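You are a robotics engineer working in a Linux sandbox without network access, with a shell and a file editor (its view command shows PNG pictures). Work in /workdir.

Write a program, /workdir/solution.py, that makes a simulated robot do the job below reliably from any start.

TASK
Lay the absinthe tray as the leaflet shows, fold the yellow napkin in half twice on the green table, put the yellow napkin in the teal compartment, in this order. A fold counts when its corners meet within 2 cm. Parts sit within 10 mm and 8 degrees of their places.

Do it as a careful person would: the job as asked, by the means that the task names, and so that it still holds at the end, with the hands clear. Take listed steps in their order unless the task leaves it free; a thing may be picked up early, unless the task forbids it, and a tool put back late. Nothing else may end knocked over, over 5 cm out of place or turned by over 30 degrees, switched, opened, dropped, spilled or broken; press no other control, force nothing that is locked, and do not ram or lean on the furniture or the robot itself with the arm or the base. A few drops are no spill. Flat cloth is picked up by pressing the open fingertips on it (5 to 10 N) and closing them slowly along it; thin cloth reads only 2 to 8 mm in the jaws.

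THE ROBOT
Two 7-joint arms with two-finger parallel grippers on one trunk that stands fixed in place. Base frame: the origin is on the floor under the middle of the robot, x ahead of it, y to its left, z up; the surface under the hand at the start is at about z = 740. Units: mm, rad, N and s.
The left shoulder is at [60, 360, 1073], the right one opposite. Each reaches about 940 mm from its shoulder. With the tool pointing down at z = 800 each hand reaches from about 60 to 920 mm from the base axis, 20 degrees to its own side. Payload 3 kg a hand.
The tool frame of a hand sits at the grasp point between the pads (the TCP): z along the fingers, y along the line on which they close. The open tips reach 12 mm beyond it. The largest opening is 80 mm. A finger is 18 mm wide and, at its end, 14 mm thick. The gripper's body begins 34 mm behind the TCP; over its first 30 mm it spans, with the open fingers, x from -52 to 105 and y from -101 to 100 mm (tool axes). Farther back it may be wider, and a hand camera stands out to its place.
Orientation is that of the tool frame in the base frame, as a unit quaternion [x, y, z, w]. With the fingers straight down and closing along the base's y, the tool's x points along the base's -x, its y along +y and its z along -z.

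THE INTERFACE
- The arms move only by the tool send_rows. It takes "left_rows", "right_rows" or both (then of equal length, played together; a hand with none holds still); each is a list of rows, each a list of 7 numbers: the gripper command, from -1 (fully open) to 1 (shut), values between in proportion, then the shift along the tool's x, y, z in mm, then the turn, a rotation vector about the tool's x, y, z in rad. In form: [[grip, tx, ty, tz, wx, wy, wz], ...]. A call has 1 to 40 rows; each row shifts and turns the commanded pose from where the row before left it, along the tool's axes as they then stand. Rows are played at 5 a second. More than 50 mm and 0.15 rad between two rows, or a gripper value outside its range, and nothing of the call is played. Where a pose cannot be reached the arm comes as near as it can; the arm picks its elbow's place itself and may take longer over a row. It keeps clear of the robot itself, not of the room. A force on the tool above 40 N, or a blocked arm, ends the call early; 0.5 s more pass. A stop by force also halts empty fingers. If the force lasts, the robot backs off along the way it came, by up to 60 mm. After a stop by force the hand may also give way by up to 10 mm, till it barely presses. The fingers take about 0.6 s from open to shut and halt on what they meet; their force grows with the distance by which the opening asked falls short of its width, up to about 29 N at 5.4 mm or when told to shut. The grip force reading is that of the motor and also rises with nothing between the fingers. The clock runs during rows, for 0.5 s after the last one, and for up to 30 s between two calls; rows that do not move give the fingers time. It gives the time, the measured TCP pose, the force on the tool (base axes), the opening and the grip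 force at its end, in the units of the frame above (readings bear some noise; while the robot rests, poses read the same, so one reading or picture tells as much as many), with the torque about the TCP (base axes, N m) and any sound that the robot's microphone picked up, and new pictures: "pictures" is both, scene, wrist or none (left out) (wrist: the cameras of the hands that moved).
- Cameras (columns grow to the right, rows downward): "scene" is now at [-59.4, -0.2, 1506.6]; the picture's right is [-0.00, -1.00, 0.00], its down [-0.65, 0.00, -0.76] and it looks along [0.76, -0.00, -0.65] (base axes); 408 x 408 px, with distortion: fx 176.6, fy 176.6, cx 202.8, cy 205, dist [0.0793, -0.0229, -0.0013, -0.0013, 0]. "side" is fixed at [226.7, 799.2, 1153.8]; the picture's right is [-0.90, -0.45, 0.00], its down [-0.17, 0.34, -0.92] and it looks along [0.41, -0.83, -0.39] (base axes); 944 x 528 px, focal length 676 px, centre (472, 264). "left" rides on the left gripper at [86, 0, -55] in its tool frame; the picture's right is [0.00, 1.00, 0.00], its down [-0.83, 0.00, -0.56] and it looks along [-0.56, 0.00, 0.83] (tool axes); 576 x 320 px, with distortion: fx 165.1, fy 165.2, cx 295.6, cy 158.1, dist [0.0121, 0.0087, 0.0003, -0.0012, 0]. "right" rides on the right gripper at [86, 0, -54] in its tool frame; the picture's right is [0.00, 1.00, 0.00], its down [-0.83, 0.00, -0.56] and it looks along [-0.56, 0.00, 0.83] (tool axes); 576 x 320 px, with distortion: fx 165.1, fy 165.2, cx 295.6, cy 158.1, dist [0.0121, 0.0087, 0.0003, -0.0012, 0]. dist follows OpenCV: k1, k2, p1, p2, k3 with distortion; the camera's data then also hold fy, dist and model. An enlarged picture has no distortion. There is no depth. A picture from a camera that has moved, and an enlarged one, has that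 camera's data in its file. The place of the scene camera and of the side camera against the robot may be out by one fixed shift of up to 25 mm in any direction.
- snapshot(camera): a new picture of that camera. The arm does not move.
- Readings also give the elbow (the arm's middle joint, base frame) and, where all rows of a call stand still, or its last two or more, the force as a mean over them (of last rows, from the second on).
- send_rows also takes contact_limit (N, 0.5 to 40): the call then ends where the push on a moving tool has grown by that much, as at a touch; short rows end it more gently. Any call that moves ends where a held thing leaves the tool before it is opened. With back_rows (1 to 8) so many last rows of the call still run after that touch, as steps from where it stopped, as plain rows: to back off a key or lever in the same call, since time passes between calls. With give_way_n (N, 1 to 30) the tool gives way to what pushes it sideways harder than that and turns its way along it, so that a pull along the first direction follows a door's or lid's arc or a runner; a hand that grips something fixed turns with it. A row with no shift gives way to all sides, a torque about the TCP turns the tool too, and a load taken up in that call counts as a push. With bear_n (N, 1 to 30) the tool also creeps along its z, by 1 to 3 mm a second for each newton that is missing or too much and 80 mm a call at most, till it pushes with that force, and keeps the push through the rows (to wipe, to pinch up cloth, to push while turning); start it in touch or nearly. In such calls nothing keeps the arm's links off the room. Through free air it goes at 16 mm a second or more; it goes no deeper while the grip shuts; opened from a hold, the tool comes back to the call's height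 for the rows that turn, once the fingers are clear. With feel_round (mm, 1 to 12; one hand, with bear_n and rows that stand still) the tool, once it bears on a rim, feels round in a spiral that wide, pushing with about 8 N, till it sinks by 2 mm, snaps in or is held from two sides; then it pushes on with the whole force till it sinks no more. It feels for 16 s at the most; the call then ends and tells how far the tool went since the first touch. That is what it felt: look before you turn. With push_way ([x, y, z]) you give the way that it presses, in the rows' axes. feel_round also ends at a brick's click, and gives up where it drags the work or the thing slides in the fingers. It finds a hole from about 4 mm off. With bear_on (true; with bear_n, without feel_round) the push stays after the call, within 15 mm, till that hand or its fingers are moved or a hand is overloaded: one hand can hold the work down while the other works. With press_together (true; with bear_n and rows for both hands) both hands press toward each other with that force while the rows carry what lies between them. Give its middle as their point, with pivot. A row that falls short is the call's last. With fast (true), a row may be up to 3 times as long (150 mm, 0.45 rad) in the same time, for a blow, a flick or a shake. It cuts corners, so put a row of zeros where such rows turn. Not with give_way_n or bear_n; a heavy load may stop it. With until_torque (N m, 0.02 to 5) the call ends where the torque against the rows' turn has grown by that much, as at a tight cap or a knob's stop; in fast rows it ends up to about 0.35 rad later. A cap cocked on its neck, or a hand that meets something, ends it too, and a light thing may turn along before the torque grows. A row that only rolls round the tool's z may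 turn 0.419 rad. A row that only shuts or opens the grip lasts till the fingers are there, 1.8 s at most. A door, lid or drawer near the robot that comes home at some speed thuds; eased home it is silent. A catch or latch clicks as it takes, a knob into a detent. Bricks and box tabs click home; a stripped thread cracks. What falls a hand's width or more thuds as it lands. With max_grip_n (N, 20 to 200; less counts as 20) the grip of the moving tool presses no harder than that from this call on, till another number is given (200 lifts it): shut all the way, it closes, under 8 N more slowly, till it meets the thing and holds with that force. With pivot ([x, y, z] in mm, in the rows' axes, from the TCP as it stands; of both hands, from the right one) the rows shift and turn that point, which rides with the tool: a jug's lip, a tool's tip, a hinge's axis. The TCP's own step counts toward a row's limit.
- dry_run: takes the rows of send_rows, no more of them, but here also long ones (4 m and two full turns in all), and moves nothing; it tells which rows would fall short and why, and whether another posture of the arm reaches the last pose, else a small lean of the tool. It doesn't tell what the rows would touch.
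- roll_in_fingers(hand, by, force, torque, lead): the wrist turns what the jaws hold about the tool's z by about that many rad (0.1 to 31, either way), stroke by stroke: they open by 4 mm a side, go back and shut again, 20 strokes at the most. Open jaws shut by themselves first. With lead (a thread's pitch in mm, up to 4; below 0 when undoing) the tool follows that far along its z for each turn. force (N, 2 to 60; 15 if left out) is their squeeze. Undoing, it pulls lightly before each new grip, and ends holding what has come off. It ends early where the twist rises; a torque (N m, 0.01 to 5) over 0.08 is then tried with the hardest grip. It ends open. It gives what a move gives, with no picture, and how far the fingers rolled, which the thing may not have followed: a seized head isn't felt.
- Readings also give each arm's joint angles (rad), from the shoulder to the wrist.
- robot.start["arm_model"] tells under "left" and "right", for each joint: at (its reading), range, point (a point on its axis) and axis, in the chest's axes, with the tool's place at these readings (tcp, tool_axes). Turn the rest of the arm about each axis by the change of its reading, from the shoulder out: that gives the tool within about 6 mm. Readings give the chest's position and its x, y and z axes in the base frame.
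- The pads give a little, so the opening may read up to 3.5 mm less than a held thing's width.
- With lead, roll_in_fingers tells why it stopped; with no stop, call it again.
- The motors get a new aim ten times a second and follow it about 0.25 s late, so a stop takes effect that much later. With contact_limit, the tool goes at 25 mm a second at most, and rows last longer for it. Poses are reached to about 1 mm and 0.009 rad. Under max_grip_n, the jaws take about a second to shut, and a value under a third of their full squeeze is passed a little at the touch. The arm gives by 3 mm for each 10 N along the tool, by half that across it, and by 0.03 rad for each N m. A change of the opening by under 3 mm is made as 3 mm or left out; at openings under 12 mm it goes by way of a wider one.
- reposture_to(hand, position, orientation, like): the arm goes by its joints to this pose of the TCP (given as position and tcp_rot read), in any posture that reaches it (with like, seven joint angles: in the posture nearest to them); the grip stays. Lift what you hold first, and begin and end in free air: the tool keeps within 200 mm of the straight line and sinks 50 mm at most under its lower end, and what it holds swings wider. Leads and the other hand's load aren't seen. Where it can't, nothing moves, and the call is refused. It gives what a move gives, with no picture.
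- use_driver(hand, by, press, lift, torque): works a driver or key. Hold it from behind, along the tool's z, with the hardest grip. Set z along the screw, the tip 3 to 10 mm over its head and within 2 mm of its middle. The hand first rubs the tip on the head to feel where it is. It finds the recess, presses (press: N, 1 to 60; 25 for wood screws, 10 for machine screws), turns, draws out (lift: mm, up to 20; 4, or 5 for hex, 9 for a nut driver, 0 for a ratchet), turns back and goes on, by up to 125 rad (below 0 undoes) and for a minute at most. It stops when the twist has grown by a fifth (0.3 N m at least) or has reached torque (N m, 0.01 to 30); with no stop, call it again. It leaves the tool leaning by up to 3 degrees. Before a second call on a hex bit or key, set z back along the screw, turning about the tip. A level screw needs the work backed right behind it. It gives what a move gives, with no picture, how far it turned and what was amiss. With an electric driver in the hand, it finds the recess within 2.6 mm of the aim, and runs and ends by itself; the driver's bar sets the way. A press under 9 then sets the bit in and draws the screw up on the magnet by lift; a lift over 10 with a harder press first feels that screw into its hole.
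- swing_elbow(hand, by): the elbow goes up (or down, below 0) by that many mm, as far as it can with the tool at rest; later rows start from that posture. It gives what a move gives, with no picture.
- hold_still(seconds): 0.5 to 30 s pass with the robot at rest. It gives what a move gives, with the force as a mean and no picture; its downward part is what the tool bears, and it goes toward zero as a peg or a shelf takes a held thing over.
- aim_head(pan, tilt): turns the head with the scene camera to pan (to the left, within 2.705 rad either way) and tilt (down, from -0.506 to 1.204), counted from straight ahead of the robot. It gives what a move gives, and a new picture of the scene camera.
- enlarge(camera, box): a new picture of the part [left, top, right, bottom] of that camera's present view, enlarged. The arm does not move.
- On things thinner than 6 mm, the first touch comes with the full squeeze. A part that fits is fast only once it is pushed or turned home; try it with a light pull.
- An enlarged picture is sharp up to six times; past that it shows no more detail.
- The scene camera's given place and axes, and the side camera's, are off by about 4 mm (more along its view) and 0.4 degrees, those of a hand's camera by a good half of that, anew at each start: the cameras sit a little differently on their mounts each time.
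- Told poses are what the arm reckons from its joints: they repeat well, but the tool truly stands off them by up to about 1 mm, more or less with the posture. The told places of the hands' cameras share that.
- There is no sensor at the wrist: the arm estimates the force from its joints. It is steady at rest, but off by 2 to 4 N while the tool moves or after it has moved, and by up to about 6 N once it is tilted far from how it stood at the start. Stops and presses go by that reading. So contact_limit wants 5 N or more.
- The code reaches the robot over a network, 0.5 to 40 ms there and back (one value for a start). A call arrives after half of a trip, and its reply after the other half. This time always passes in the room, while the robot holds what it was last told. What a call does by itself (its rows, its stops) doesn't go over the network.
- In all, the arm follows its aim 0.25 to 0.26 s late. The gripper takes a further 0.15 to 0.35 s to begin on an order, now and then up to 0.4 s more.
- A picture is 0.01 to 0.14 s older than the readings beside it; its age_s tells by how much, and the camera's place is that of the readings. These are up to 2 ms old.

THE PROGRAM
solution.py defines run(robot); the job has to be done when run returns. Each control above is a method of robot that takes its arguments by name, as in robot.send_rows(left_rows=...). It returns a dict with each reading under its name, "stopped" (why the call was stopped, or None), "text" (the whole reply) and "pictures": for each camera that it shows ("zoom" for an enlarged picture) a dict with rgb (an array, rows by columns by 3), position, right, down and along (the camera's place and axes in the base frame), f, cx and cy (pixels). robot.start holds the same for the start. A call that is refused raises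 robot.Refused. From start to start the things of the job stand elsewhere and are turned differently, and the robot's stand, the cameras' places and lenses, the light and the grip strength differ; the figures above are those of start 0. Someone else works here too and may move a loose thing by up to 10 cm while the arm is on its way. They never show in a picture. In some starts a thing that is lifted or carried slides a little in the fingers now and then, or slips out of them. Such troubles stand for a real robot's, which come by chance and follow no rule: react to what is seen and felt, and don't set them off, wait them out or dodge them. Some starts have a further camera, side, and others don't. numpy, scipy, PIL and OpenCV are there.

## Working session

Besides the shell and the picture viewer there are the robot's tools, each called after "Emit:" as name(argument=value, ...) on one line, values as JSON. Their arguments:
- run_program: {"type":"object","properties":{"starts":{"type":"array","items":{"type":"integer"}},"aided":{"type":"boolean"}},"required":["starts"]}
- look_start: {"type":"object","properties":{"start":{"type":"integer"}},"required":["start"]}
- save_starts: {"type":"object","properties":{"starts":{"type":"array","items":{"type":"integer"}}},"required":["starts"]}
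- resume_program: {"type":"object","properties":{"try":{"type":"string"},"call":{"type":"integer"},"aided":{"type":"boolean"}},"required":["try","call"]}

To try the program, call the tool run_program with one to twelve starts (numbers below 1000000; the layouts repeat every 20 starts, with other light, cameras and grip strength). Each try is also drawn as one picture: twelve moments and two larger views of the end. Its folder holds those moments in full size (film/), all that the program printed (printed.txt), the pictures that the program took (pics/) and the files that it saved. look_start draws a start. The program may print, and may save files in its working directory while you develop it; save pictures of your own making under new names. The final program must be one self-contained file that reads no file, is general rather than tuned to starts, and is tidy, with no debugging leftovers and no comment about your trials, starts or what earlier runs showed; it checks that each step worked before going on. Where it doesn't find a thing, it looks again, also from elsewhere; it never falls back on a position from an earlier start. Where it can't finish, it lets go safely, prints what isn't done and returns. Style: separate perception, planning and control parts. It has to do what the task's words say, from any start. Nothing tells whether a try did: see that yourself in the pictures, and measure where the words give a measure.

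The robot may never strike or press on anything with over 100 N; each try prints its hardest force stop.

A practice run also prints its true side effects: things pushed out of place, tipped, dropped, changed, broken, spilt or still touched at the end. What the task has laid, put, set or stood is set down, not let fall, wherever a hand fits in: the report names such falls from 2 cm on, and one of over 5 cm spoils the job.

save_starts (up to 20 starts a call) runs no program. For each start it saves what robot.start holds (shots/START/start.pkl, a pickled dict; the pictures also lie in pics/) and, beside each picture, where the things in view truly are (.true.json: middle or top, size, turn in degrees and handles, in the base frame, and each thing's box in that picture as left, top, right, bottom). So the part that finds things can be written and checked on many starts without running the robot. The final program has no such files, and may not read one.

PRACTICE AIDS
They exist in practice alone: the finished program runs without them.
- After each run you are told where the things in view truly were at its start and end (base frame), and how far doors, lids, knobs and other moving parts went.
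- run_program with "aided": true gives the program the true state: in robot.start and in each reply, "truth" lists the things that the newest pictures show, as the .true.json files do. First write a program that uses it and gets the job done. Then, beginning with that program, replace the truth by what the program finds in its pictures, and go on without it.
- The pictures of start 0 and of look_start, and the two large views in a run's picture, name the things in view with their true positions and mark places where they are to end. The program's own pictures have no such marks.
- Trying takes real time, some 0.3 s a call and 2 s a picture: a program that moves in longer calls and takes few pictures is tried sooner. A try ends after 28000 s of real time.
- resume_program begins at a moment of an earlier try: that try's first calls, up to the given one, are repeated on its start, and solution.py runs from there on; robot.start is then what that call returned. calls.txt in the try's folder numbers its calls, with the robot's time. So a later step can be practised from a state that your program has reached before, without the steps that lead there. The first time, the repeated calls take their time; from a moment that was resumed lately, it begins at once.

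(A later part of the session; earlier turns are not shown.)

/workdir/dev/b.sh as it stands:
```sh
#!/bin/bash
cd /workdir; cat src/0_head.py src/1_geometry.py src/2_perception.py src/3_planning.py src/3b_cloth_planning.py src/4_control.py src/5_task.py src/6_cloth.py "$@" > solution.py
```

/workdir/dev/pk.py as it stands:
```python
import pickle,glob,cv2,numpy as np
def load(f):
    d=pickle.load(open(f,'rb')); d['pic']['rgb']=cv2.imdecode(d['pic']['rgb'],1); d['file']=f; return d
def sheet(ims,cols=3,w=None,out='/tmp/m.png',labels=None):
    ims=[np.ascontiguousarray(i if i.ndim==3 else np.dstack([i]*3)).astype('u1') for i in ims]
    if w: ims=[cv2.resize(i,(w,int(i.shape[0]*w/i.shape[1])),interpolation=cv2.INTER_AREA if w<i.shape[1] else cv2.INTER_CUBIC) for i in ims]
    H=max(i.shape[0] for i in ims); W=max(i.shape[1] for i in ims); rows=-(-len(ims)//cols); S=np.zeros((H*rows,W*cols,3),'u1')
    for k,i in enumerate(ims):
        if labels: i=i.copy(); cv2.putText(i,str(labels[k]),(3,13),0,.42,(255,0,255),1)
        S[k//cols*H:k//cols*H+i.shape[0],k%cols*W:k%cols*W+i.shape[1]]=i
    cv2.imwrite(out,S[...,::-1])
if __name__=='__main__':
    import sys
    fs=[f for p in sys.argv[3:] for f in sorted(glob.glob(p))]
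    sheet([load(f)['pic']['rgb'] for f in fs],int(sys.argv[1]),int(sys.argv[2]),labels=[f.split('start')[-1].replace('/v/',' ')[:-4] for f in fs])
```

Emit:
run_program(starts=[601,604,605,608,619,621], aided=true)

```text
start 601: the program ran to its end; ended at 153 s after 80 calls; force stops 0; side effects: none; picture: runs/075_start601/film.png
truly, at the start (base frame, mm): walnut serving tray middle [505.0, -369.0, 751.0], turned -168.0 degrees; corked water carafe middle [699.0, 450.0, 794.0], turned -124.0 degrees; green-rimmed saucer middle [469.0, 252.0, 749.0], turned -116.0 degrees; absinthe glass middle [608.0, 264.0, 803.0], turned -152.0 degrees; slotted spoon middle [464.0, 412.0, 760.0], turned 166.0 degrees; sugar cube middle [714.0, 240.0, 748.0], turned 143.0 degrees; yellow napkin middle [516.0, 4.0, 740.0], its own corners [[353.0, 154.0, 741.0], [366.0, -148.0, 741.0], [670.0, -140.0, 741.0], [656.0, 162.0, 741.0]], 100% lying open; green table top [670.0, 0.0, 740.0], turned -90.0 degrees; teal compartment top [491.0, -305.0, 746.0], turned -168.0 degrees; leaflet middle [812.0, -128.0, 873.0], turned -93.0 degrees; spoon rest middle [482.0, 408.0, 749.0], turned -104.0 degrees
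truly, at the end (base frame, mm): walnut serving tray middle [505.0, -369.0, 751.0], turned -168.0 degrees; corked water carafe middle [699.0, 450.0, 794.0], turned -124.0 degrees; green-rimmed saucer middle [469.0, 252.0, 749.0], turned -116.0 degrees; absinthe glass middle [608.0, 264.0, 803.0], turned -152.0 degrees; slotted spoon middle [464.0, 412.0, 760.0], turned 166.0 degrees; sugar cube middle [714.0, 240.0, 748.0], turned 143.0 degrees; yellow napkin middle [585.0, 82.0, 744.0], its own corners [[490.0, 112.0, 741.0], [487.0, 110.0, 742.0], [492.0, 109.0, 743.0], [501.0, 114.0, 741.0]], 29% lying open; green table top [670.0, 0.0, 740.0], turned -90.0 degrees; teal compartment top [491.0, -305.0, 746.0], turned -168.0 degrees; leaflet middle [812.0, -128.0, 873.0], turned -93.0 degrees; spoon rest middle [482.0, 408.0, 749.0], turned -104.0 degrees

start 604: the program ran to its end; ended at 159 s after 73 calls; force stops 0; side effects: none; picture: runs/075_start604/film.png
truly, at the start (base frame, mm): walnut serving tray middle [656.0, -367.0, 751.0], turned -104.0 degrees; corked water carafe middle [804.0, 340.0, 794.0], turned -155.0 degrees; green-rimmed saucer middle [481.0, 226.0, 749.0], turned 16.0 degrees; absinthe glass middle [694.0, 286.0, 803.0], turned -21.0 degrees; slotted spoon middle [551.0, 387.0, 760.0], turned 178.0 degrees; sugar cube middle [593.0, 309.0, 748.0], turned 170.0 degrees; yellow napkin middle [616.0, 4.0, 740.0], its own corners [[453.0, 154.0, 741.0], [466.0, -148.0, 741.0], [770.0, -140.0, 741.0], [756.0, 162.0, 741.0]], 100% lying open; green table top [770.0, 0.0, 740.0], turned -90.0 degrees; teal compartment top [592.0, -351.0, 746.0], turned -104.0 degrees; spoon rest middle [570.0, 386.0, 749.0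], turned -92.0 degrees; leaflet middle [883.0, 65.0, 873.0], turned -88.0 degrees
truly, at the end (base frame, mm): walnut serving tray middle [656.0, -367.0, 751.0], turned -104.0 degrees; corked water carafe middle [804.0, 340.0, 794.0], turned -155.0 degrees; green-rimmed saucer middle [481.0, 226.0, 749.0], turned 16.0 degrees; absinthe glass middle [694.0, 286.0, 803.0], turned -21.0 degrees; slotted spoon middle [551.0, 387.0, 760.0], turned 178.0 degrees; sugar cube middle [593.0, 309.0, 748.0], turned 170.0 degrees; yellow napkin middle [525.0, -3.0, 744.0], its own corners [[433.0, 64.0, 741.0], [464.0, 62.0, 747.0], [461.0, 59.0, 743.0], [431.0, 48.0, 741.0]], 28% lying open; green table top [770.0, 0.0, 740.0], turned -90.0 degrees; teal compartment top [592.0, -351.0, 746.0], turned -104.0 degrees; spoon rest middle [570.0, 386.0, 749.0], turned -92.0 degrees; leaflet middle [883.0, 65.0, 873.0], turned -88.0 degrees

start 605: the program ran to its end; ended at 168 s after 82 calls; force stops 0; side effects: none; picture: runs/075_start605/film.png
truly, at the start (base frame, mm): walnut serving tray middle [605.0, -377.0, 751.0], turned -17.0 degrees; corked water carafe middle [696.0, 284.0, 794.0], turned -79.0 degrees; green-rimmed saucer middle [504.0, 263.0, 749.0], turned -80.0 degrees; absinthe glass middle [517.0, 469.0, 803.0], turned -133.0 degrees; slotted spoon middle [601.0, 375.0, 760.0], turned 180.0 degrees; sugar cube middle [718.0, 183.0, 748.0], turned 168.0 degrees; yellow napkin middle [650.0, 3.0, 740.0], its own corners [[483.0, 149.0, 741.0], [504.0, -153.0, 741.0], [808.0, -137.0, 741.0], [786.0, 165.0, 741.0]], 100% lying open; green table top [770.0, 0.0, 740.0], turned -90.0 degrees; teal compartment top [586.0, -440.0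, 746.0], turned -17.0 degrees; spoon rest middle [620.0, 375.0, 749.0], turned -90.0 degrees; leaflet middle [938.0, -10.0, 873.0], turned -84.0 degrees
truly, at the end (base frame, mm): walnut serving tray middle [605.0, -377.0, 751.0], turned -17.0 degrees; corked water carafe middle [696.0, 284.0, 794.0], turned -79.0 degrees; green-rimmed saucer middle [504.0, 263.0, 749.0], turned -80.0 degrees; absinthe glass middle [517.0, 469.0, 803.0], turned -133.0 degrees; slotted spoon middle [601.0, 375.0, 760.0], turned 180.0 degrees; sugar cube middle [718.0, 183.0, 748.0], turned 168.0 degrees; yellow napkin middle [572.0, 39.0, 745.0], its own corners [[470.0, 56.0, 742.0], [467.0, 56.0, 743.0], [476.0, 53.0, 744.0], [481.0, 57.0, 741.0]], 27% lying open; green table top [770.0, 0.0, 740.0], turned -90.0 degrees; teal compartment top [586.0, -440.0, 746.0], turned -17.0 degrees; leaflet middle [938.0, -10.0, 873.0], turned -84.0 degrees; spoon rest middle [620.0, 375.0, 749.0], turned -90.0 degrees

start 608: the program ran to its end; ended at 157 s after 80 calls; force stops 0; side effects: none; picture: runs/075_start608/film.png
truly, at the start (base frame, mm): walnut serving tray middle [672.0, -430.0, 751.0], turned -85.0 degrees; corked water carafe middle [768.0, 220.0, 794.0], turned 40.0 degrees; green-rimmed saucer middle [542.0, 170.0, 749.0], turned -91.0 degrees; absinthe glass middle [613.0, 420.0, 803.0], turned -74.0 degrees; slotted spoon middle [651.0, 325.0, 760.0], turned 180.0 degrees; sugar cube middle [566.0, 251.0, 748.0], turned 2.0 degrees; yellow napkin middle [650.0, -15.0, 740.0], its own corners [[490.0, 137.0, 741.0], [499.0, -164.0, 741.0], [802.0, -160.0, 741.0], [790.0, 142.0, 741.0]], 100% lying open; green table top [820.0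, -50.0, 740.0], turned -90.0 degrees; teal compartment top [606.0, -435.0, 746.0], turned -85.0 degrees; spoon rest middle [670.0, 325.0, 749.0], turned -90.0 degrees
truly, at the end (base frame, mm): walnut serving tray middle [672.0, -430.0, 751.0], turned -85.0 degrees; corked water carafe middle [775.0, 223.0, 794.0], turned 46.0 degrees; green-rimmed saucer middle [542.0, 170.0, 749.0], turned -91.0 degrees; absinthe glass middle [613.0, 420.0, 803.0], turned -74.0 degrees; slotted spoon middle [651.0, 325.0, 760.0], turned 180.0 degrees; sugar cube middle [566.0, 251.0, 748.0], turned 2.0 degrees; yellow napkin middle [642.0, 96.0, 744.0], its own corners [[543.0, 94.0, 742.0], [537.0, 94.0, 742.0], [542.0, 96.0, 743.0], [554.0, 100.0, 741.0]], 28% lying open; green table top [820.0, -50.0, 740.0], turned -90.0 degrees; teal compartment top [606.0, -435.0, 746.0], turned -85.0 degrees; spoon rest middle [670.0, 325.0, 749.0], turned -90.0 degrees; leaflet middle [1043.0, -94.0, 873.0], turned -92.0 degrees

start 619: the program ran to its end; ended at 160 s after 81 calls; force stops 0; side effects: none; picture: runs/075_start619/film.png
truly, at the start (base frame, mm): walnut serving tray middle [637.0, -381.0, 751.0], turned -22.0 degrees; corked water carafe middle [810.0, 212.0, 794.0], turned 175.0 degrees; green-rimmed saucer middle [526.0, 243.0, 749.0], turned -25.0 degrees; absinthe glass middle [634.0, 485.0, 803.0], turned 75.0 degrees; slotted spoon middle [543.0, 376.0, 760.0], turned 177.0 degrees; sugar cube middle [776.0, 412.0, 748.0], turned 60.0 degrees; yellow napkin middle [616.0, 4.0, 740.0], its own corners [[453.0, 154.0, 741.0], [466.0, -148.0, 741.0], [770.0, -141.0, 741.0], [756.0, 162.0, 741.0]], 100% lying open; green table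 top [770.0, 0.0, 740.0], turned -90.0 degrees; teal compartment top [612.0, -442.0, 746.0], turned -22.0 degrees; spoon rest middle [562.0, 375.0, 749.0], turned -93.0 degrees
truly, at the end (base frame, mm): walnut serving tray middle [637.0, -381.0, 751.0], turned -22.0 degrees; corked water carafe middle [810.0, 212.0, 794.0], turned 175.0 degrees; green-rimmed saucer middle [526.0, 243.0, 749.0], turned -25.0 degrees; absinthe glass middle [634.0, 485.0, 803.0], turned 75.0 degrees; slotted spoon middle [543.0, 376.0, 760.0], turned 177.0 degrees; sugar cube middle [776.0, 412.0, 748.0], turned 60.0 degrees; yellow napkin middle [572.0, 112.0, 744.0], its own corners [[475.0, 135.0, 741.0], [467.0, 128.0, 741.0], [473.0, 128.0, 743.0], [486.0, 139.0, 741.0]], 29% lying open; green table top [770.0, 0.0, 740.0], turned -90.0 degrees; teal compartment top [612.0, -442.0, 746.0], turned -22.0 degrees; spoon rest middle [562.0, 375.0, 749.0], turned -93.0 degrees; leaflet middle [983.0, -56.0, 873.0], turned -81.0 degrees

start 621: the program ran to its end; ended at 156 s after 74 calls; force stops 1, the hardest at 40 N; side effects: none; picture: runs/075_start621/film.png
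truly, at the start (base frame, mm): walnut serving tray middle [505.0, -369.0, 751.0], turned -168.0 degrees; corked water carafe middle [699.0, 450.0, 794.0], turned -124.0 degrees; green-rimmed saucer middle [469.0, 252.0, 749.0], turned -116.0 degrees; absinthe glass middle [608.0, 263.0, 803.0], turned -152.0 degrees; slotted spoon middle [464.0, 412.0, 760.0], turned 166.0 degrees; sugar cube middle [714.0, 240.0, 748.0], turned 143.0 degrees; yellow napkin middle [516.0, 4.0, 740.0], its own corners [[353.0, 154.0, 741.0], [366.0, -148.0, 741.0], [670.0, -141.0, 741.0], [656.0, 162.0, 741.0]], 100% lying open; green table top [670.0, 0.0, 740.0], turned -90.0 degrees; teal compartment top [491.0, -305.0, 746.0], turned -168.0 degrees; spoon rest middle [482.0, 408.0, 749.0], turned -104.0 degrees; leaflet middle [811.0, -128.0, 873.0], turned -93.0 degrees
truly, at the end (base frame, mm): walnut serving tray middle [505.0, -369.0, 751.0], turned -168.0 degrees; corked water carafe middle [699.0, 450.0, 794.0], turned -124.0 degrees; green-rimmed saucer middle [469.0, 252.0, 749.0], turned -116.0 degrees; absinthe glass middle [608.0, 263.0, 803.0], turned -152.0 degrees; slotted spoon middle [464.0, 412.0, 760.0], turned 166.0 degrees; sugar cube middle [714.0, 240.0, 748.0], turned 143.0 degrees; yellow napkin middle [427.0, 14.0, 744.0], its own corners [[345.0, 91.0, 741.0], [373.0, 86.0, 746.0], [370.0, 85.0, 742.0], [341.0, 75.0, 741.0]], 29% lying open; green table top [670.0, 0.0, 740.0], turned -90.0 degrees; teal compartment top [491.0, -305.0, 746.0], turned -168.0 degrees; spoon rest middle [482.0, 408.0, 749.0], turned -104.0 degrees; leaflet middle [811.0, -128.0, 873.0], turned -93.0 degrees
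```

```bash
cd /workdir; for r in runs/075*; do echo "== $r"; grep -vE '^  rec|LANE|NAP sides|NAP t ' $r/log.txt | sed 's/ #.*//; s/NAP //' | cut -c1-170; done
```

```text
== runs/075_start601
VARIANT A 1 0 45 25
  STOP right None [-1.2,-0.9,-4.3] [514.5,-123.1,779.2,1.6,0.,0.] [0.4,0.5,0.,2.3,-0.1,0.3,-1.1] []
pinch 2.00 2.00
strip 0.00 w 147.0 hang 27.0 [[309,77],[301,69],[2,70],[6,73]]
front -0.71 hang 27.53
clamp True 3.40 2.40 lean 27 F [0.6,0.6,-0.1]
  STOP left None [0.5,0.7,-3.9] [321.6,80.2,782.5,-1.6,-0.,-0.3] [0.5,0.3,0.2,2.6,-1.6,0.2,0.7] []
a [[-8,76,1],[-11,66,1],[-276,64,51],[-277,66,53]] [0.5,0.3,0.2,2.6,-1.6,0.2,0.7]
b [[-8,76,1],[-11,66,1],[-161,63,114],[-160,66,116]] [0.1,0.2,0.5,2.5,-0.3,0.4,-0.7]
c [[-8,76,1],[-11,66,1],[-88,63,95],[-87,65,97]] [0.1,0.4,0.5,2.2,-0.3,0.6,-0.9]
B [-10.2,7.7] -1.3 w 136.9 [[1,68,1],[-2,58,1],[-79,54,95],[-78,56,97]]
d [[14,67,1],[9,56,0],[-14,62,31],[-13,65,32]] [0.1,0.7,0.4,1.9,-0.3,0.7,-1.]
e [[14,67,1],[10,56,1],[11,68,3],[14,71,2]] [0.1,0.7,0.4,1.9,-0.3,0.8,-1.]
f [[14,67,1],[10,56,1],[11,68,3],[14,71,2]] [-0.1,0.2,0.6,2.1,-0.,1.,-1.1]
folded S 14.6 [[-1,2],[9,-2],[-2,-1],[-5,1]]
turning S 14.9 [[-1,2],[9,-2],[-2,-2],[-6,2]]
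turning S 14.4 [[-2,2],[9,-2],[-2,-1],[-5,1]]
turning S 14.6 [[-2,2],[9,-1],[-1,-2],[-5,1]]
folded S 14.6 [[-2,2],[9,-1],[-1,-2],[-5,1]]
diag -13.26
== runs/075_start604
VARIANT Z (0, -20, 20, 0)
pinch 2.00 2.00
strip -0.83 w 149.0 hang 26.1 [[308,76],[301,69],[2,67],[6,73]]
front -0.41 hang 32.14
clamp True 2.00 2.40 lean 27 F [0.8,-0.6,2.7]
  STOP left None [1.7,-0.8,-4.5] [561.7,61.6,1054.5,-1.6,-0.,0.] [-0.6,0.3,1.2,1.9,-0.3,1.1,-0.8] []
hang [[-20,73,25],[-20,59,27],[-30,59,329],[-30,66,326]] [-1.2,0.3,2.,2.2,-0.4,1.1,-0.7]
land0 [[-22,71,1],[-31,48,1],[169,61,158],[169,67,156]] [-0.2,0.8,0.8,1.7,-0.7,1.,-0.7]
land-20 [[-19,79,1],[-31,56,1],[168,59,158],[169,65,156]] [-0.2,0.8,0.9,1.7,-0.7,1.,-0.7]
land20 [[-30,65,1],[-33,50,1],[169,59,159],[169,66,157]] [-0.2,0.8,0.8,1.7,-0.7,1.,-0.7]
land0 [[-25,71,1],[-31,53,1],[169,60,159],[169,67,156]] [-0.2,0.8,0.8,1.7,-0.7,1.,-0.7]
B [18.2,-2.8] 5.9 w 142.1 [[-26,80,1],[-30,65,1],[207,41,99],[208,48,97]]
c [[-32,78,1],[-36,61,1],[82,60,101],[83,66,99]] [-0.1,0.6,0.6,2.1,-1.,0.5,-0.2]
d [[-35,76,1],[-39,61,1],[11,59,36],[12,65,34]] [0.1,0.6,0.4,2.2,-1.6,0.4,0.4]
  STOP left None [2.6,-1.,10.7] [521.9,60.1,770.7,-1.5,0.,-0.4] [0.1,0.6,0.4,2.2,-1.5,0.4,0.3] []
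  STOP right None [1.6,1.9,11.6] [534.1,-65.7,771.,1.7,0.,0.4] [0.9,0.6,-0.4,2.3,-0.5,-0.1,-0.5] []
  STOP left None [-4.4,0.8,-12.6] [517.5,60.9,818.1,-1.5,-0.,-0.4] [0.1,0.5,0.5,2.3,-1.4,0.4,0.2] []
  STOP right None [-3.,-1.9,-11.6] [531.1,-67.6,819.4,1.7,0.,0.4] [0.9,0.5,-0.4,2.4,-0.6,-0.,-0.5] []
f [[-67,77,1],[-71,61,1],[-40,69,3],[-37,71,7]] [-0.2,0.1,0.7,2.5,-0.8,0.4,-0.3]
folded S 36.3 [[-13,7],[-17,-8],[14,-1],[17,2]]
== runs/075_start605
VARIANT A 1 1 32 45
  STOP right None [-1.8,-0.4,-4.7] [650.8,-122.7,778.7,1.6,0.,-0.] [0.3,0.7,0.1,1.8,-0.1,0.6,-1.2] []
pinch 2.30 2.30
strip 0.15 w 148.0 hang 29.6 [[312,78],[300,71],[4,64],[9,72]]
front -1.54 hang 32.96
clamp True 2.00 2.30 lean 27 F [-0.6,1.4,0.6]
a [[-30,85,1],[-35,73,1],[-273,61,102],[-272,68,100]] [0.7,0.1,0.,2.7,-0.7,0.2,-0.1]
b [[-30,85,1],[-35,73,1],[-160,59,121],[-159,66,119]] [0.4,0.3,0.3,2.4,-0.1,0.5,-0.8]
c [[-30,85,1],[-35,73,1],[-87,60,104],[-87,67,101]] [0.2,0.5,0.3,2.1,-0.1,0.6,-0.9]
B [-29.7,16.1] 2.1 w 137.6 [[2,69,1],[-3,57,1],[-56,46,104],[-55,53,101]]
d [[9,67,1],[4,55,0],[-16,59,39],[-16,66,36]] [0.,0.7,0.5,1.9,-0.3,0.7,-0.8]
e [[10,66,2],[5,55,1],[10,65,6],[11,70,6]] [0.,0.7,0.5,1.9,-0.3,0.7,-0.8]
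f [[10,66,2],[5,55,1],[10,65,4],[12,70,3]] [-0.3,0.2,0.8,2.2,-0.1,1.,-1.]
folded S 16.7 [[-2,1],[9,-4],[-1,1],[-6,3]]
pinch 2.00
turning S 15.2 [[-2,3],[8,-4],[-1,-2],[-5,4]]
turning S 15.0 [[-2,2],[8,-4],[-1,-2],[-5,4]]
turning S 15.1 [[-2,2],[8,-5],[-1,-1],[-5,4]]
folded S 14.2 [[-3,2],[7,-3],[1,-3],[-5,4]]
diag -8.79
== runs/075_start608
VARIANT A 0.60 0 75 0
pinch 2.30 2.30
strip -1.06 w 147.5 hang 21.2 [[308,77],[298,69],[0,69],[5,73]]
front -0.75 hang 28.14
clamp True 2.30 2.30 lean 27 F [-0.7,1.2,2.1]
  STOP left None [-0.6,0.6,-4.2] [409.8,43.8,822.6,-1.6,-0.,-0.2] [0.6,0.3,0.1,2.5,-0.6,0.2,-0.4] []
a [[-34,80,1],[-36,68,1],[-278,63,94],[-277,68,95]] [0.6,0.3,0.1,2.5,-0.6,0.2,-0.4]
b [[-34,80,1],[-35,68,1],[-160,62,116],[-160,68,116]] [0.3,0.4,0.3,2.2,-0.2,0.6,-0.8]
c [[-34,80,1],[-35,68,1],[-88,62,99],[-87,67,99]] [0.1,0.7,0.4,1.8,-0.3,0.8,-0.9]
B [-34.5,11.2] -0.5 w 138.1 [[0,69,1],[-1,57,1],[-54,50,99],[-53,55,99]]
d [[11,67,1],[7,56,0],[-12,61,35],[-13,66,34]] [-0.,1.,0.6,1.5,-0.5,1.,-0.8]
e [[11,68,2],[8,56,1],[13,67,4],[16,71,3]] [-0.,1.,0.6,1.5,-0.5,1.,-0.8]
f [[11,68,2],[8,56,1],[13,67,4],[16,71,3]] [-0.3,0.6,0.9,1.8,-0.4,1.1,-0.9]
folded S 17.6 [[-2,-1],[10,-4],[-2,1],[-6,4]]
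turning S 17.8 [[-2,-1],[10,-4],[-2,1],[-6,4]]
turning S 17.1 [[-2,-1],[10,-4],[-2,1],[-6,3]]
turning S 18.1 [[-2,-1],[10,-4],[-1,1],[-6,4]]
folded S 18.1 [[-2,-1],[10,-4],[-1,1],[-6,4]]
diag 2.69
== runs/075_start619
VARIANT A 1 0 60 10
  STOP left None [-0.7,0.5,-5.1] [604.,137.3,778.6,-1.5,-0.,-0.] [0.2,0.6,0.1,2.,-0.2,0.5,-1.] []
  STOP right None [-0.7,-0.2,-4.2] [615.9,-123.4,779.3,1.6,-0.,-0.] [0.4,0.6,0.,2.,-0.1,0.5,-1.2] []
pinch 2.20 2.20
strip 0.90 w 149.0 hang 26.5 [[311,76],[302,68],[6,70],[8,75]]
front -0.81 hang 31.85
clamp True 2.20 1.90 lean 27 F [1.4,0.5,4.6]
  STOP left None [0.1,1.,-4.3] [339.,77.7,822.5,-1.6,-0.,-0.2] [0.5,0.1,0.2,2.7,-0.8,0.2,-0.1] []
a [[-28,85,1],[-30,73,1],[-273,67,93],[-273,72,94]] [0.5,0.1,0.2,2.7,-0.8,0.2,-0.1]
b [[-28,85,1],[-30,73,1],[-160,65,114],[-159,70,115]] [0.2,0.3,0.4,2.5,-0.2,0.5,-0.8]
c [[-28,85,1],[-30,73,1],[-89,66,98],[-88,71,99]] [0.1,0.5,0.4,2.2,-0.2,0.6,-0.9]
B [-27.8,16.8] 0.8 w 136.1 [[1,68,1],[-1,56,1],[-60,50,98],[-59,55,99]]
d [[13,63,1],[8,51,1],[-16,65,34],[-16,70,35]] [0.,0.7,0.5,2.,-0.3,0.7,-0.9]
e [[14,63,1],[9,51,1],[9,68,3],[12,73,1]] [0.,0.7,0.5,2.,-0.3,0.7,-0.9]
  STOP left None [-1.2,0.5,-4.9] [561.4,96.5,819.5,-1.5,0.,0.2] [-0.1,0.6,0.6,2.,-0.3,0.8,-0.9] []
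f [[14,63,1],[9,51,1],[9,68,3],[12,73,1]] [-0.3,0.2,0.7,2.2,-0.1,1.,-1.1]
folded S 22.1 [[1,3],[13,-1],[-4,-2],[-9,1]]
turning S 23.0 [[1,2],[13,-1],[-4,-3],[-10,1]]
turning S 22.8 [[1,3],[13,-1],[-4,-2],[-10,1]]
turning S 22.0 [[1,2],[13,0],[-4,-3],[-9,1]]
folded S 22.0 [[1,2],[13,0],[-4,-3],[-9,1]]
diag -5.79
== runs/075_start621
VARIANT Z (0, 20, -20, 0)
  STOP right None [-1.1,-0.5,-4.] [515.5,-123.,779.8,1.6,0.,0.] [0.4,0.5,0.1,2.3,-0.1,0.3,-1.1] []
pinch 2.10 2.10
strip 0.30 w 148.5 hang 25.7 [[308,77],[300,69],[1,70],[5,73]]
front -0.56 hang 25.95
clamp True 4.10 2.30 lean 27 F [4.,0.2,1.4]
  STOP left None [2.2,-2.1,-3.3] [461.5,77.1,1054.9,-1.6,0.,0.] [1.2,-0.2,-0.6,2.3,-0.1,1.,-0.9] []
hang [[-22,72,23],[-21,59,25],[-29,67,323],[-29,70,322]] [1.2,-0.4,-0.4,2.5,-0.2,1.,-0.7]
land0 [[-23,75,1],[-32,54,1],[171,69,155],[172,72,154]] [2.5,-1.,-1.8,2.1,-1.1,1.1,-0.4]
land20 [[-31,67,1],[-33,52,1],[171,68,155],[171,71,154]] [2.5,-1.,-1.9,2.1,-1.1,1.1,-0.4]
land-20 [[-22,83,1],[-31,62,1],[171,68,154],[171,71,154]] [2.5,-0.9,-1.9,2.1,-1.1,1.1,-0.4]
land0 [[-26,74,1],[-31,57,1],[172,67,155],[172,70,154]] [2.5,-0.9,-1.9,2.1,-1.1,1.,-0.4]
B [21.3,1.1] 3.7 w 142.4 [[-32,81,1],[-36,64,1],[204,55,94],[205,58,94]]
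c [[-36,79,1],[-40,62,1],[85,68,95],[85,71,95]] [2.5,-0.8,-2.,2.3,-1.5,0.8,0.1]
d [[-37,80,1],[-41,63,1],[9,68,33],[10,71,32]] [2.6,-0.9,-2.1,2.5,-1.9,0.9,0.5]
  STOP left stopped in row 4 (right hand): the force on the tool passed its limit  [1.,-1.5,6.4] [419.3,79.3,767.8,-1.5,0.,-0.4] [2.6,-0.9,-2.1,2.5,-1.9,0.9,0.5] []
  STOP right stopped in row 4 (right hand): the force on the tool passed its limit  [0.6,-1.3,8.6] [427.1,-50.,768.1,1.6,0.,0.4] [1.1,0.5,-0.5,2.4,-1.5,-0.,0.6] []
  STOP left None [-0.1,1.8,-3.9] [418.7,80.3,826.1,-1.5,0.,-0.4] [2.5,-0.8,-1.9,2.5,-1.7,0.9,0.4] []
  STOP right None [1.,2.2,-3.5] [427.7,-48.1,827.,1.6,0.,0.4] [1.,0.3,-0.4,2.5,-1.2,0.1,0.2] []
f [[-61,79,1],[-66,64,1],[-36,72,2],[-33,73,6]] [1.9,-0.7,-1.3,2.7,-1.4,0.9,0.1]
folded S 34.2 [[-12,7],[-16,-9],[13,1],[16,2]]
```

```bash
cd /workdir; ls runs/075_start619/v | tr '\n' ' '; python3 dev/pk.py 4 400 'runs/075_start619/v/01[1-9]*.pkl' 'runs/075_start619/v/0[2-9]*.pkl'; grep "NAP t " runs/075_start6{01,19}/log.txt | cut -c1-150
```

```text
000_survey.pkl 001_survey.pkl 002_survey.pkl 003_survey.pkl 004_survey.pkl 005_survey.pkl 006_survey.pkl 007_survey.pkl 008_flat.pkl 009_side.pkl 010_side.pkl 011_strip.pkl 012_strip.pkl 013_strip.pkl 014_a.pkl 015_b.pkl 016_c.pkl 017_B.pkl 018_B.pkl 019_d.pkl 020_e.pkl 021_f.pkl 022_folded.pkl 023_t.pkl 024_t.pkl 025_t.pkl 026_t.pkl 027_folded.pkl runs/075_start601/log.txt:NAP t [[58,30,1],[54,20,1],[55,31,3],[58,34,2]] [0.7,0.6,0.1,2.1,-0.2,0.4,-1.5] #70
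runs/075_start601/log.txt:NAP t [[66,14,1],[59,5,1],[62,15,3],[66,18,2]] [0.8,0.8,-0.,1.7,0.,0.6,-0.9] #72
runs/075_start601/log.txt:NAP t [[71,6,1],[65,-3,1],[68,7,3],[71,10,2]] [0.7,0.9,-0.2,1.5,0.2,0.7,-0.3] #74
runs/075_start601/log.txt:NAP t [[74,-2,1],[67,-11,1],[70,-1,3],[74,1,2]] [0.7,0.9,-0.3,1.6,0.4,0.7,0.2] #76
runs/075_start619/log.txt:NAP t [[72,17,1],[68,5,1],[67,22,3],[70,27,1]] [0.7,0.6,0.1,2.1,-0.1,0.4,-1.4] #71
runs/075_start619/log.txt:NAP t [[72,6,1],[68,-5,1],[68,12,3],[72,18,1]] [0.8,0.8,-0.1,1.7,0.1,0.6,-0.9] #73
runs/075_start619/log.txt:NAP t [[74,2,1],[69,-9,1],[70,8,3],[73,13,1]] [0.7,0.9,-0.2,1.6,0.3,0.7,-0.4] #75
runs/075_start619/log.txt:NAP t [[75,0,1],[71,-11,1],[71,6,3],[74,11,1]] [0.7,0.8,-0.4,1.7,0.5,0.6,0.1] #77
```

View /tmp/m.png

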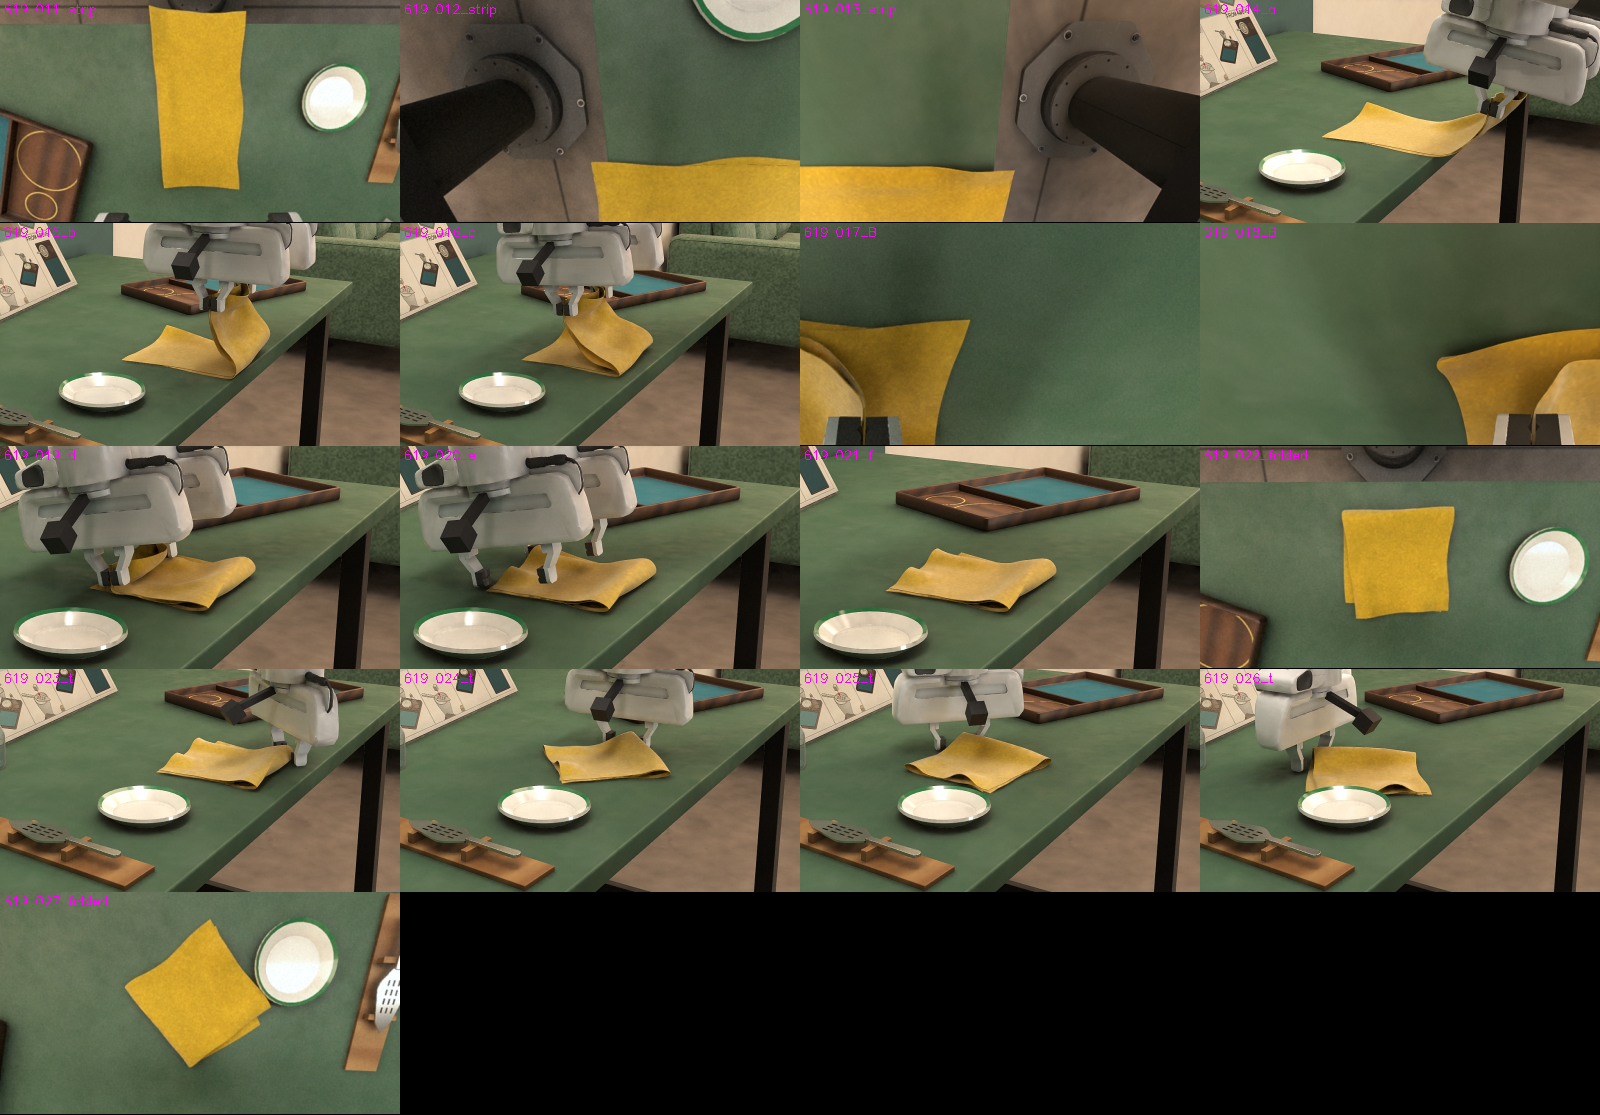

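```bash
cd /workdir; for r in runs/06[89]* runs/07[012]*; do awk '/NAP folded/{f=1} f&&/NAP tips/{for(i=1;i<=NF;i++) if($i=="x-F") printf "%s ", $(i+1)} /NAP over/{for(i=1;i<=NF;i++) if($i=="hang") printf "| hang %s Ferr %s ", $(i+1), $(i+3)} END{print ""}' $r/log.txt; done | grep hang; cat dev/fk.sh; sed -n 1,200p dev/f2.py | head -60
```

```text
156 -2 | hang 18 Ferr -0.75 -5 -16 -24 | hang 36 Ferr -0.68 
91 -20 -29 | hang 38 Ferr -0.11 | hang 38 Ferr -0.02 
56 -20 -39 | hang 37 Ferr -0.09 | hang 49 Ferr -0.11 
35 -20 | hang 16 Ferr -1.28 -28 -38 -47 -50 | hang 37 Ferr -1.44 | hang 37 Ferr -1.10 | hang 35 Ferr -1.23 
63 -8 -32 | hang 42 Ferr -0.48 
48 -33 -52 | hang 45 Ferr -1.68 
73 -2 -23 | hang 36 Ferr -1.40 
98 -20 -35 | hang 36 Ferr -0.65 
56 -34 -46 | hang 44 Ferr -0.14 
35 -49 -63 | hang 41 Ferr -0.57 
53 -36 -46 | hang 44 Ferr -0.82 
45 -40 | hang 31 Ferr -0.41 
rm -f /tmp/fake/log.txt; export OMP_NUM_THREADS=1; cd /workdir; bash dev/b.sh dev/trace.py; (python3 dev/fake.py 0 1 2 3 4 5 6 7 8 9 > /tmp/a.txt 2>&1 & python3 dev/fake.py 10 11 12 13 14 15 16 17 18 19 >/tmp/b.txt 2>&1; wait); cat /tmp/a.txt /tmp/b.txt | awk '/SHORT/{n++; if(n>2) next} !/SHORT|looking/{n=0} !/looking/{print}' | cut -c1-220
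grep PLAN /tmp/fake/log.txt | awk '{print $(NF-1)}' | sort -n | tail -8 | xargs;  grep clamp /tmp/fake/log.txt | awk '{print $6}' | xargs; grep PLAN /tmp/fake/log.txt | awk '$5>6{print $2,$5}' | xargs
#!/usr/bin/env python3
import sys,glob,json,numpy as np
for r in sys.argv[1].split(','):
  rows=[]
  for f in sorted(glob.glob('/workdir/runs/%s*/log.json'%r)):
    L=json.load(open(f)); g=lambda t:[e for e in L if e['tag']==t]
    v=g('f1')[0].get('P'); s=g('shut')[0]; out='%s v%s o%s sh %s'%(f.split('/')[-2].replace('start',''),v,s['o'],' '.join('%d,%d'%tuple(q) for q in s['C']))
    for e in L:
        if e['tag'].startswith(('hang0','lay','free')):
            C=np.array(e['C']); d=(C[0]+C[3]-C[1]-C[2])/2; n=(C[0]+C[1]-C[2]-C[3])/2
            out+=' | %s LR %d,%d%s NF %d S%d'%(e['tag'],d[0],d[1],',z%d'%d[2] if 'hang' in e['tag'] else '',n[1],e['S'])
    rows.append((v,out))
  for v,o in sorted(rows,key=lambda r:str(r[0]).zfill(3)): print(o)
```

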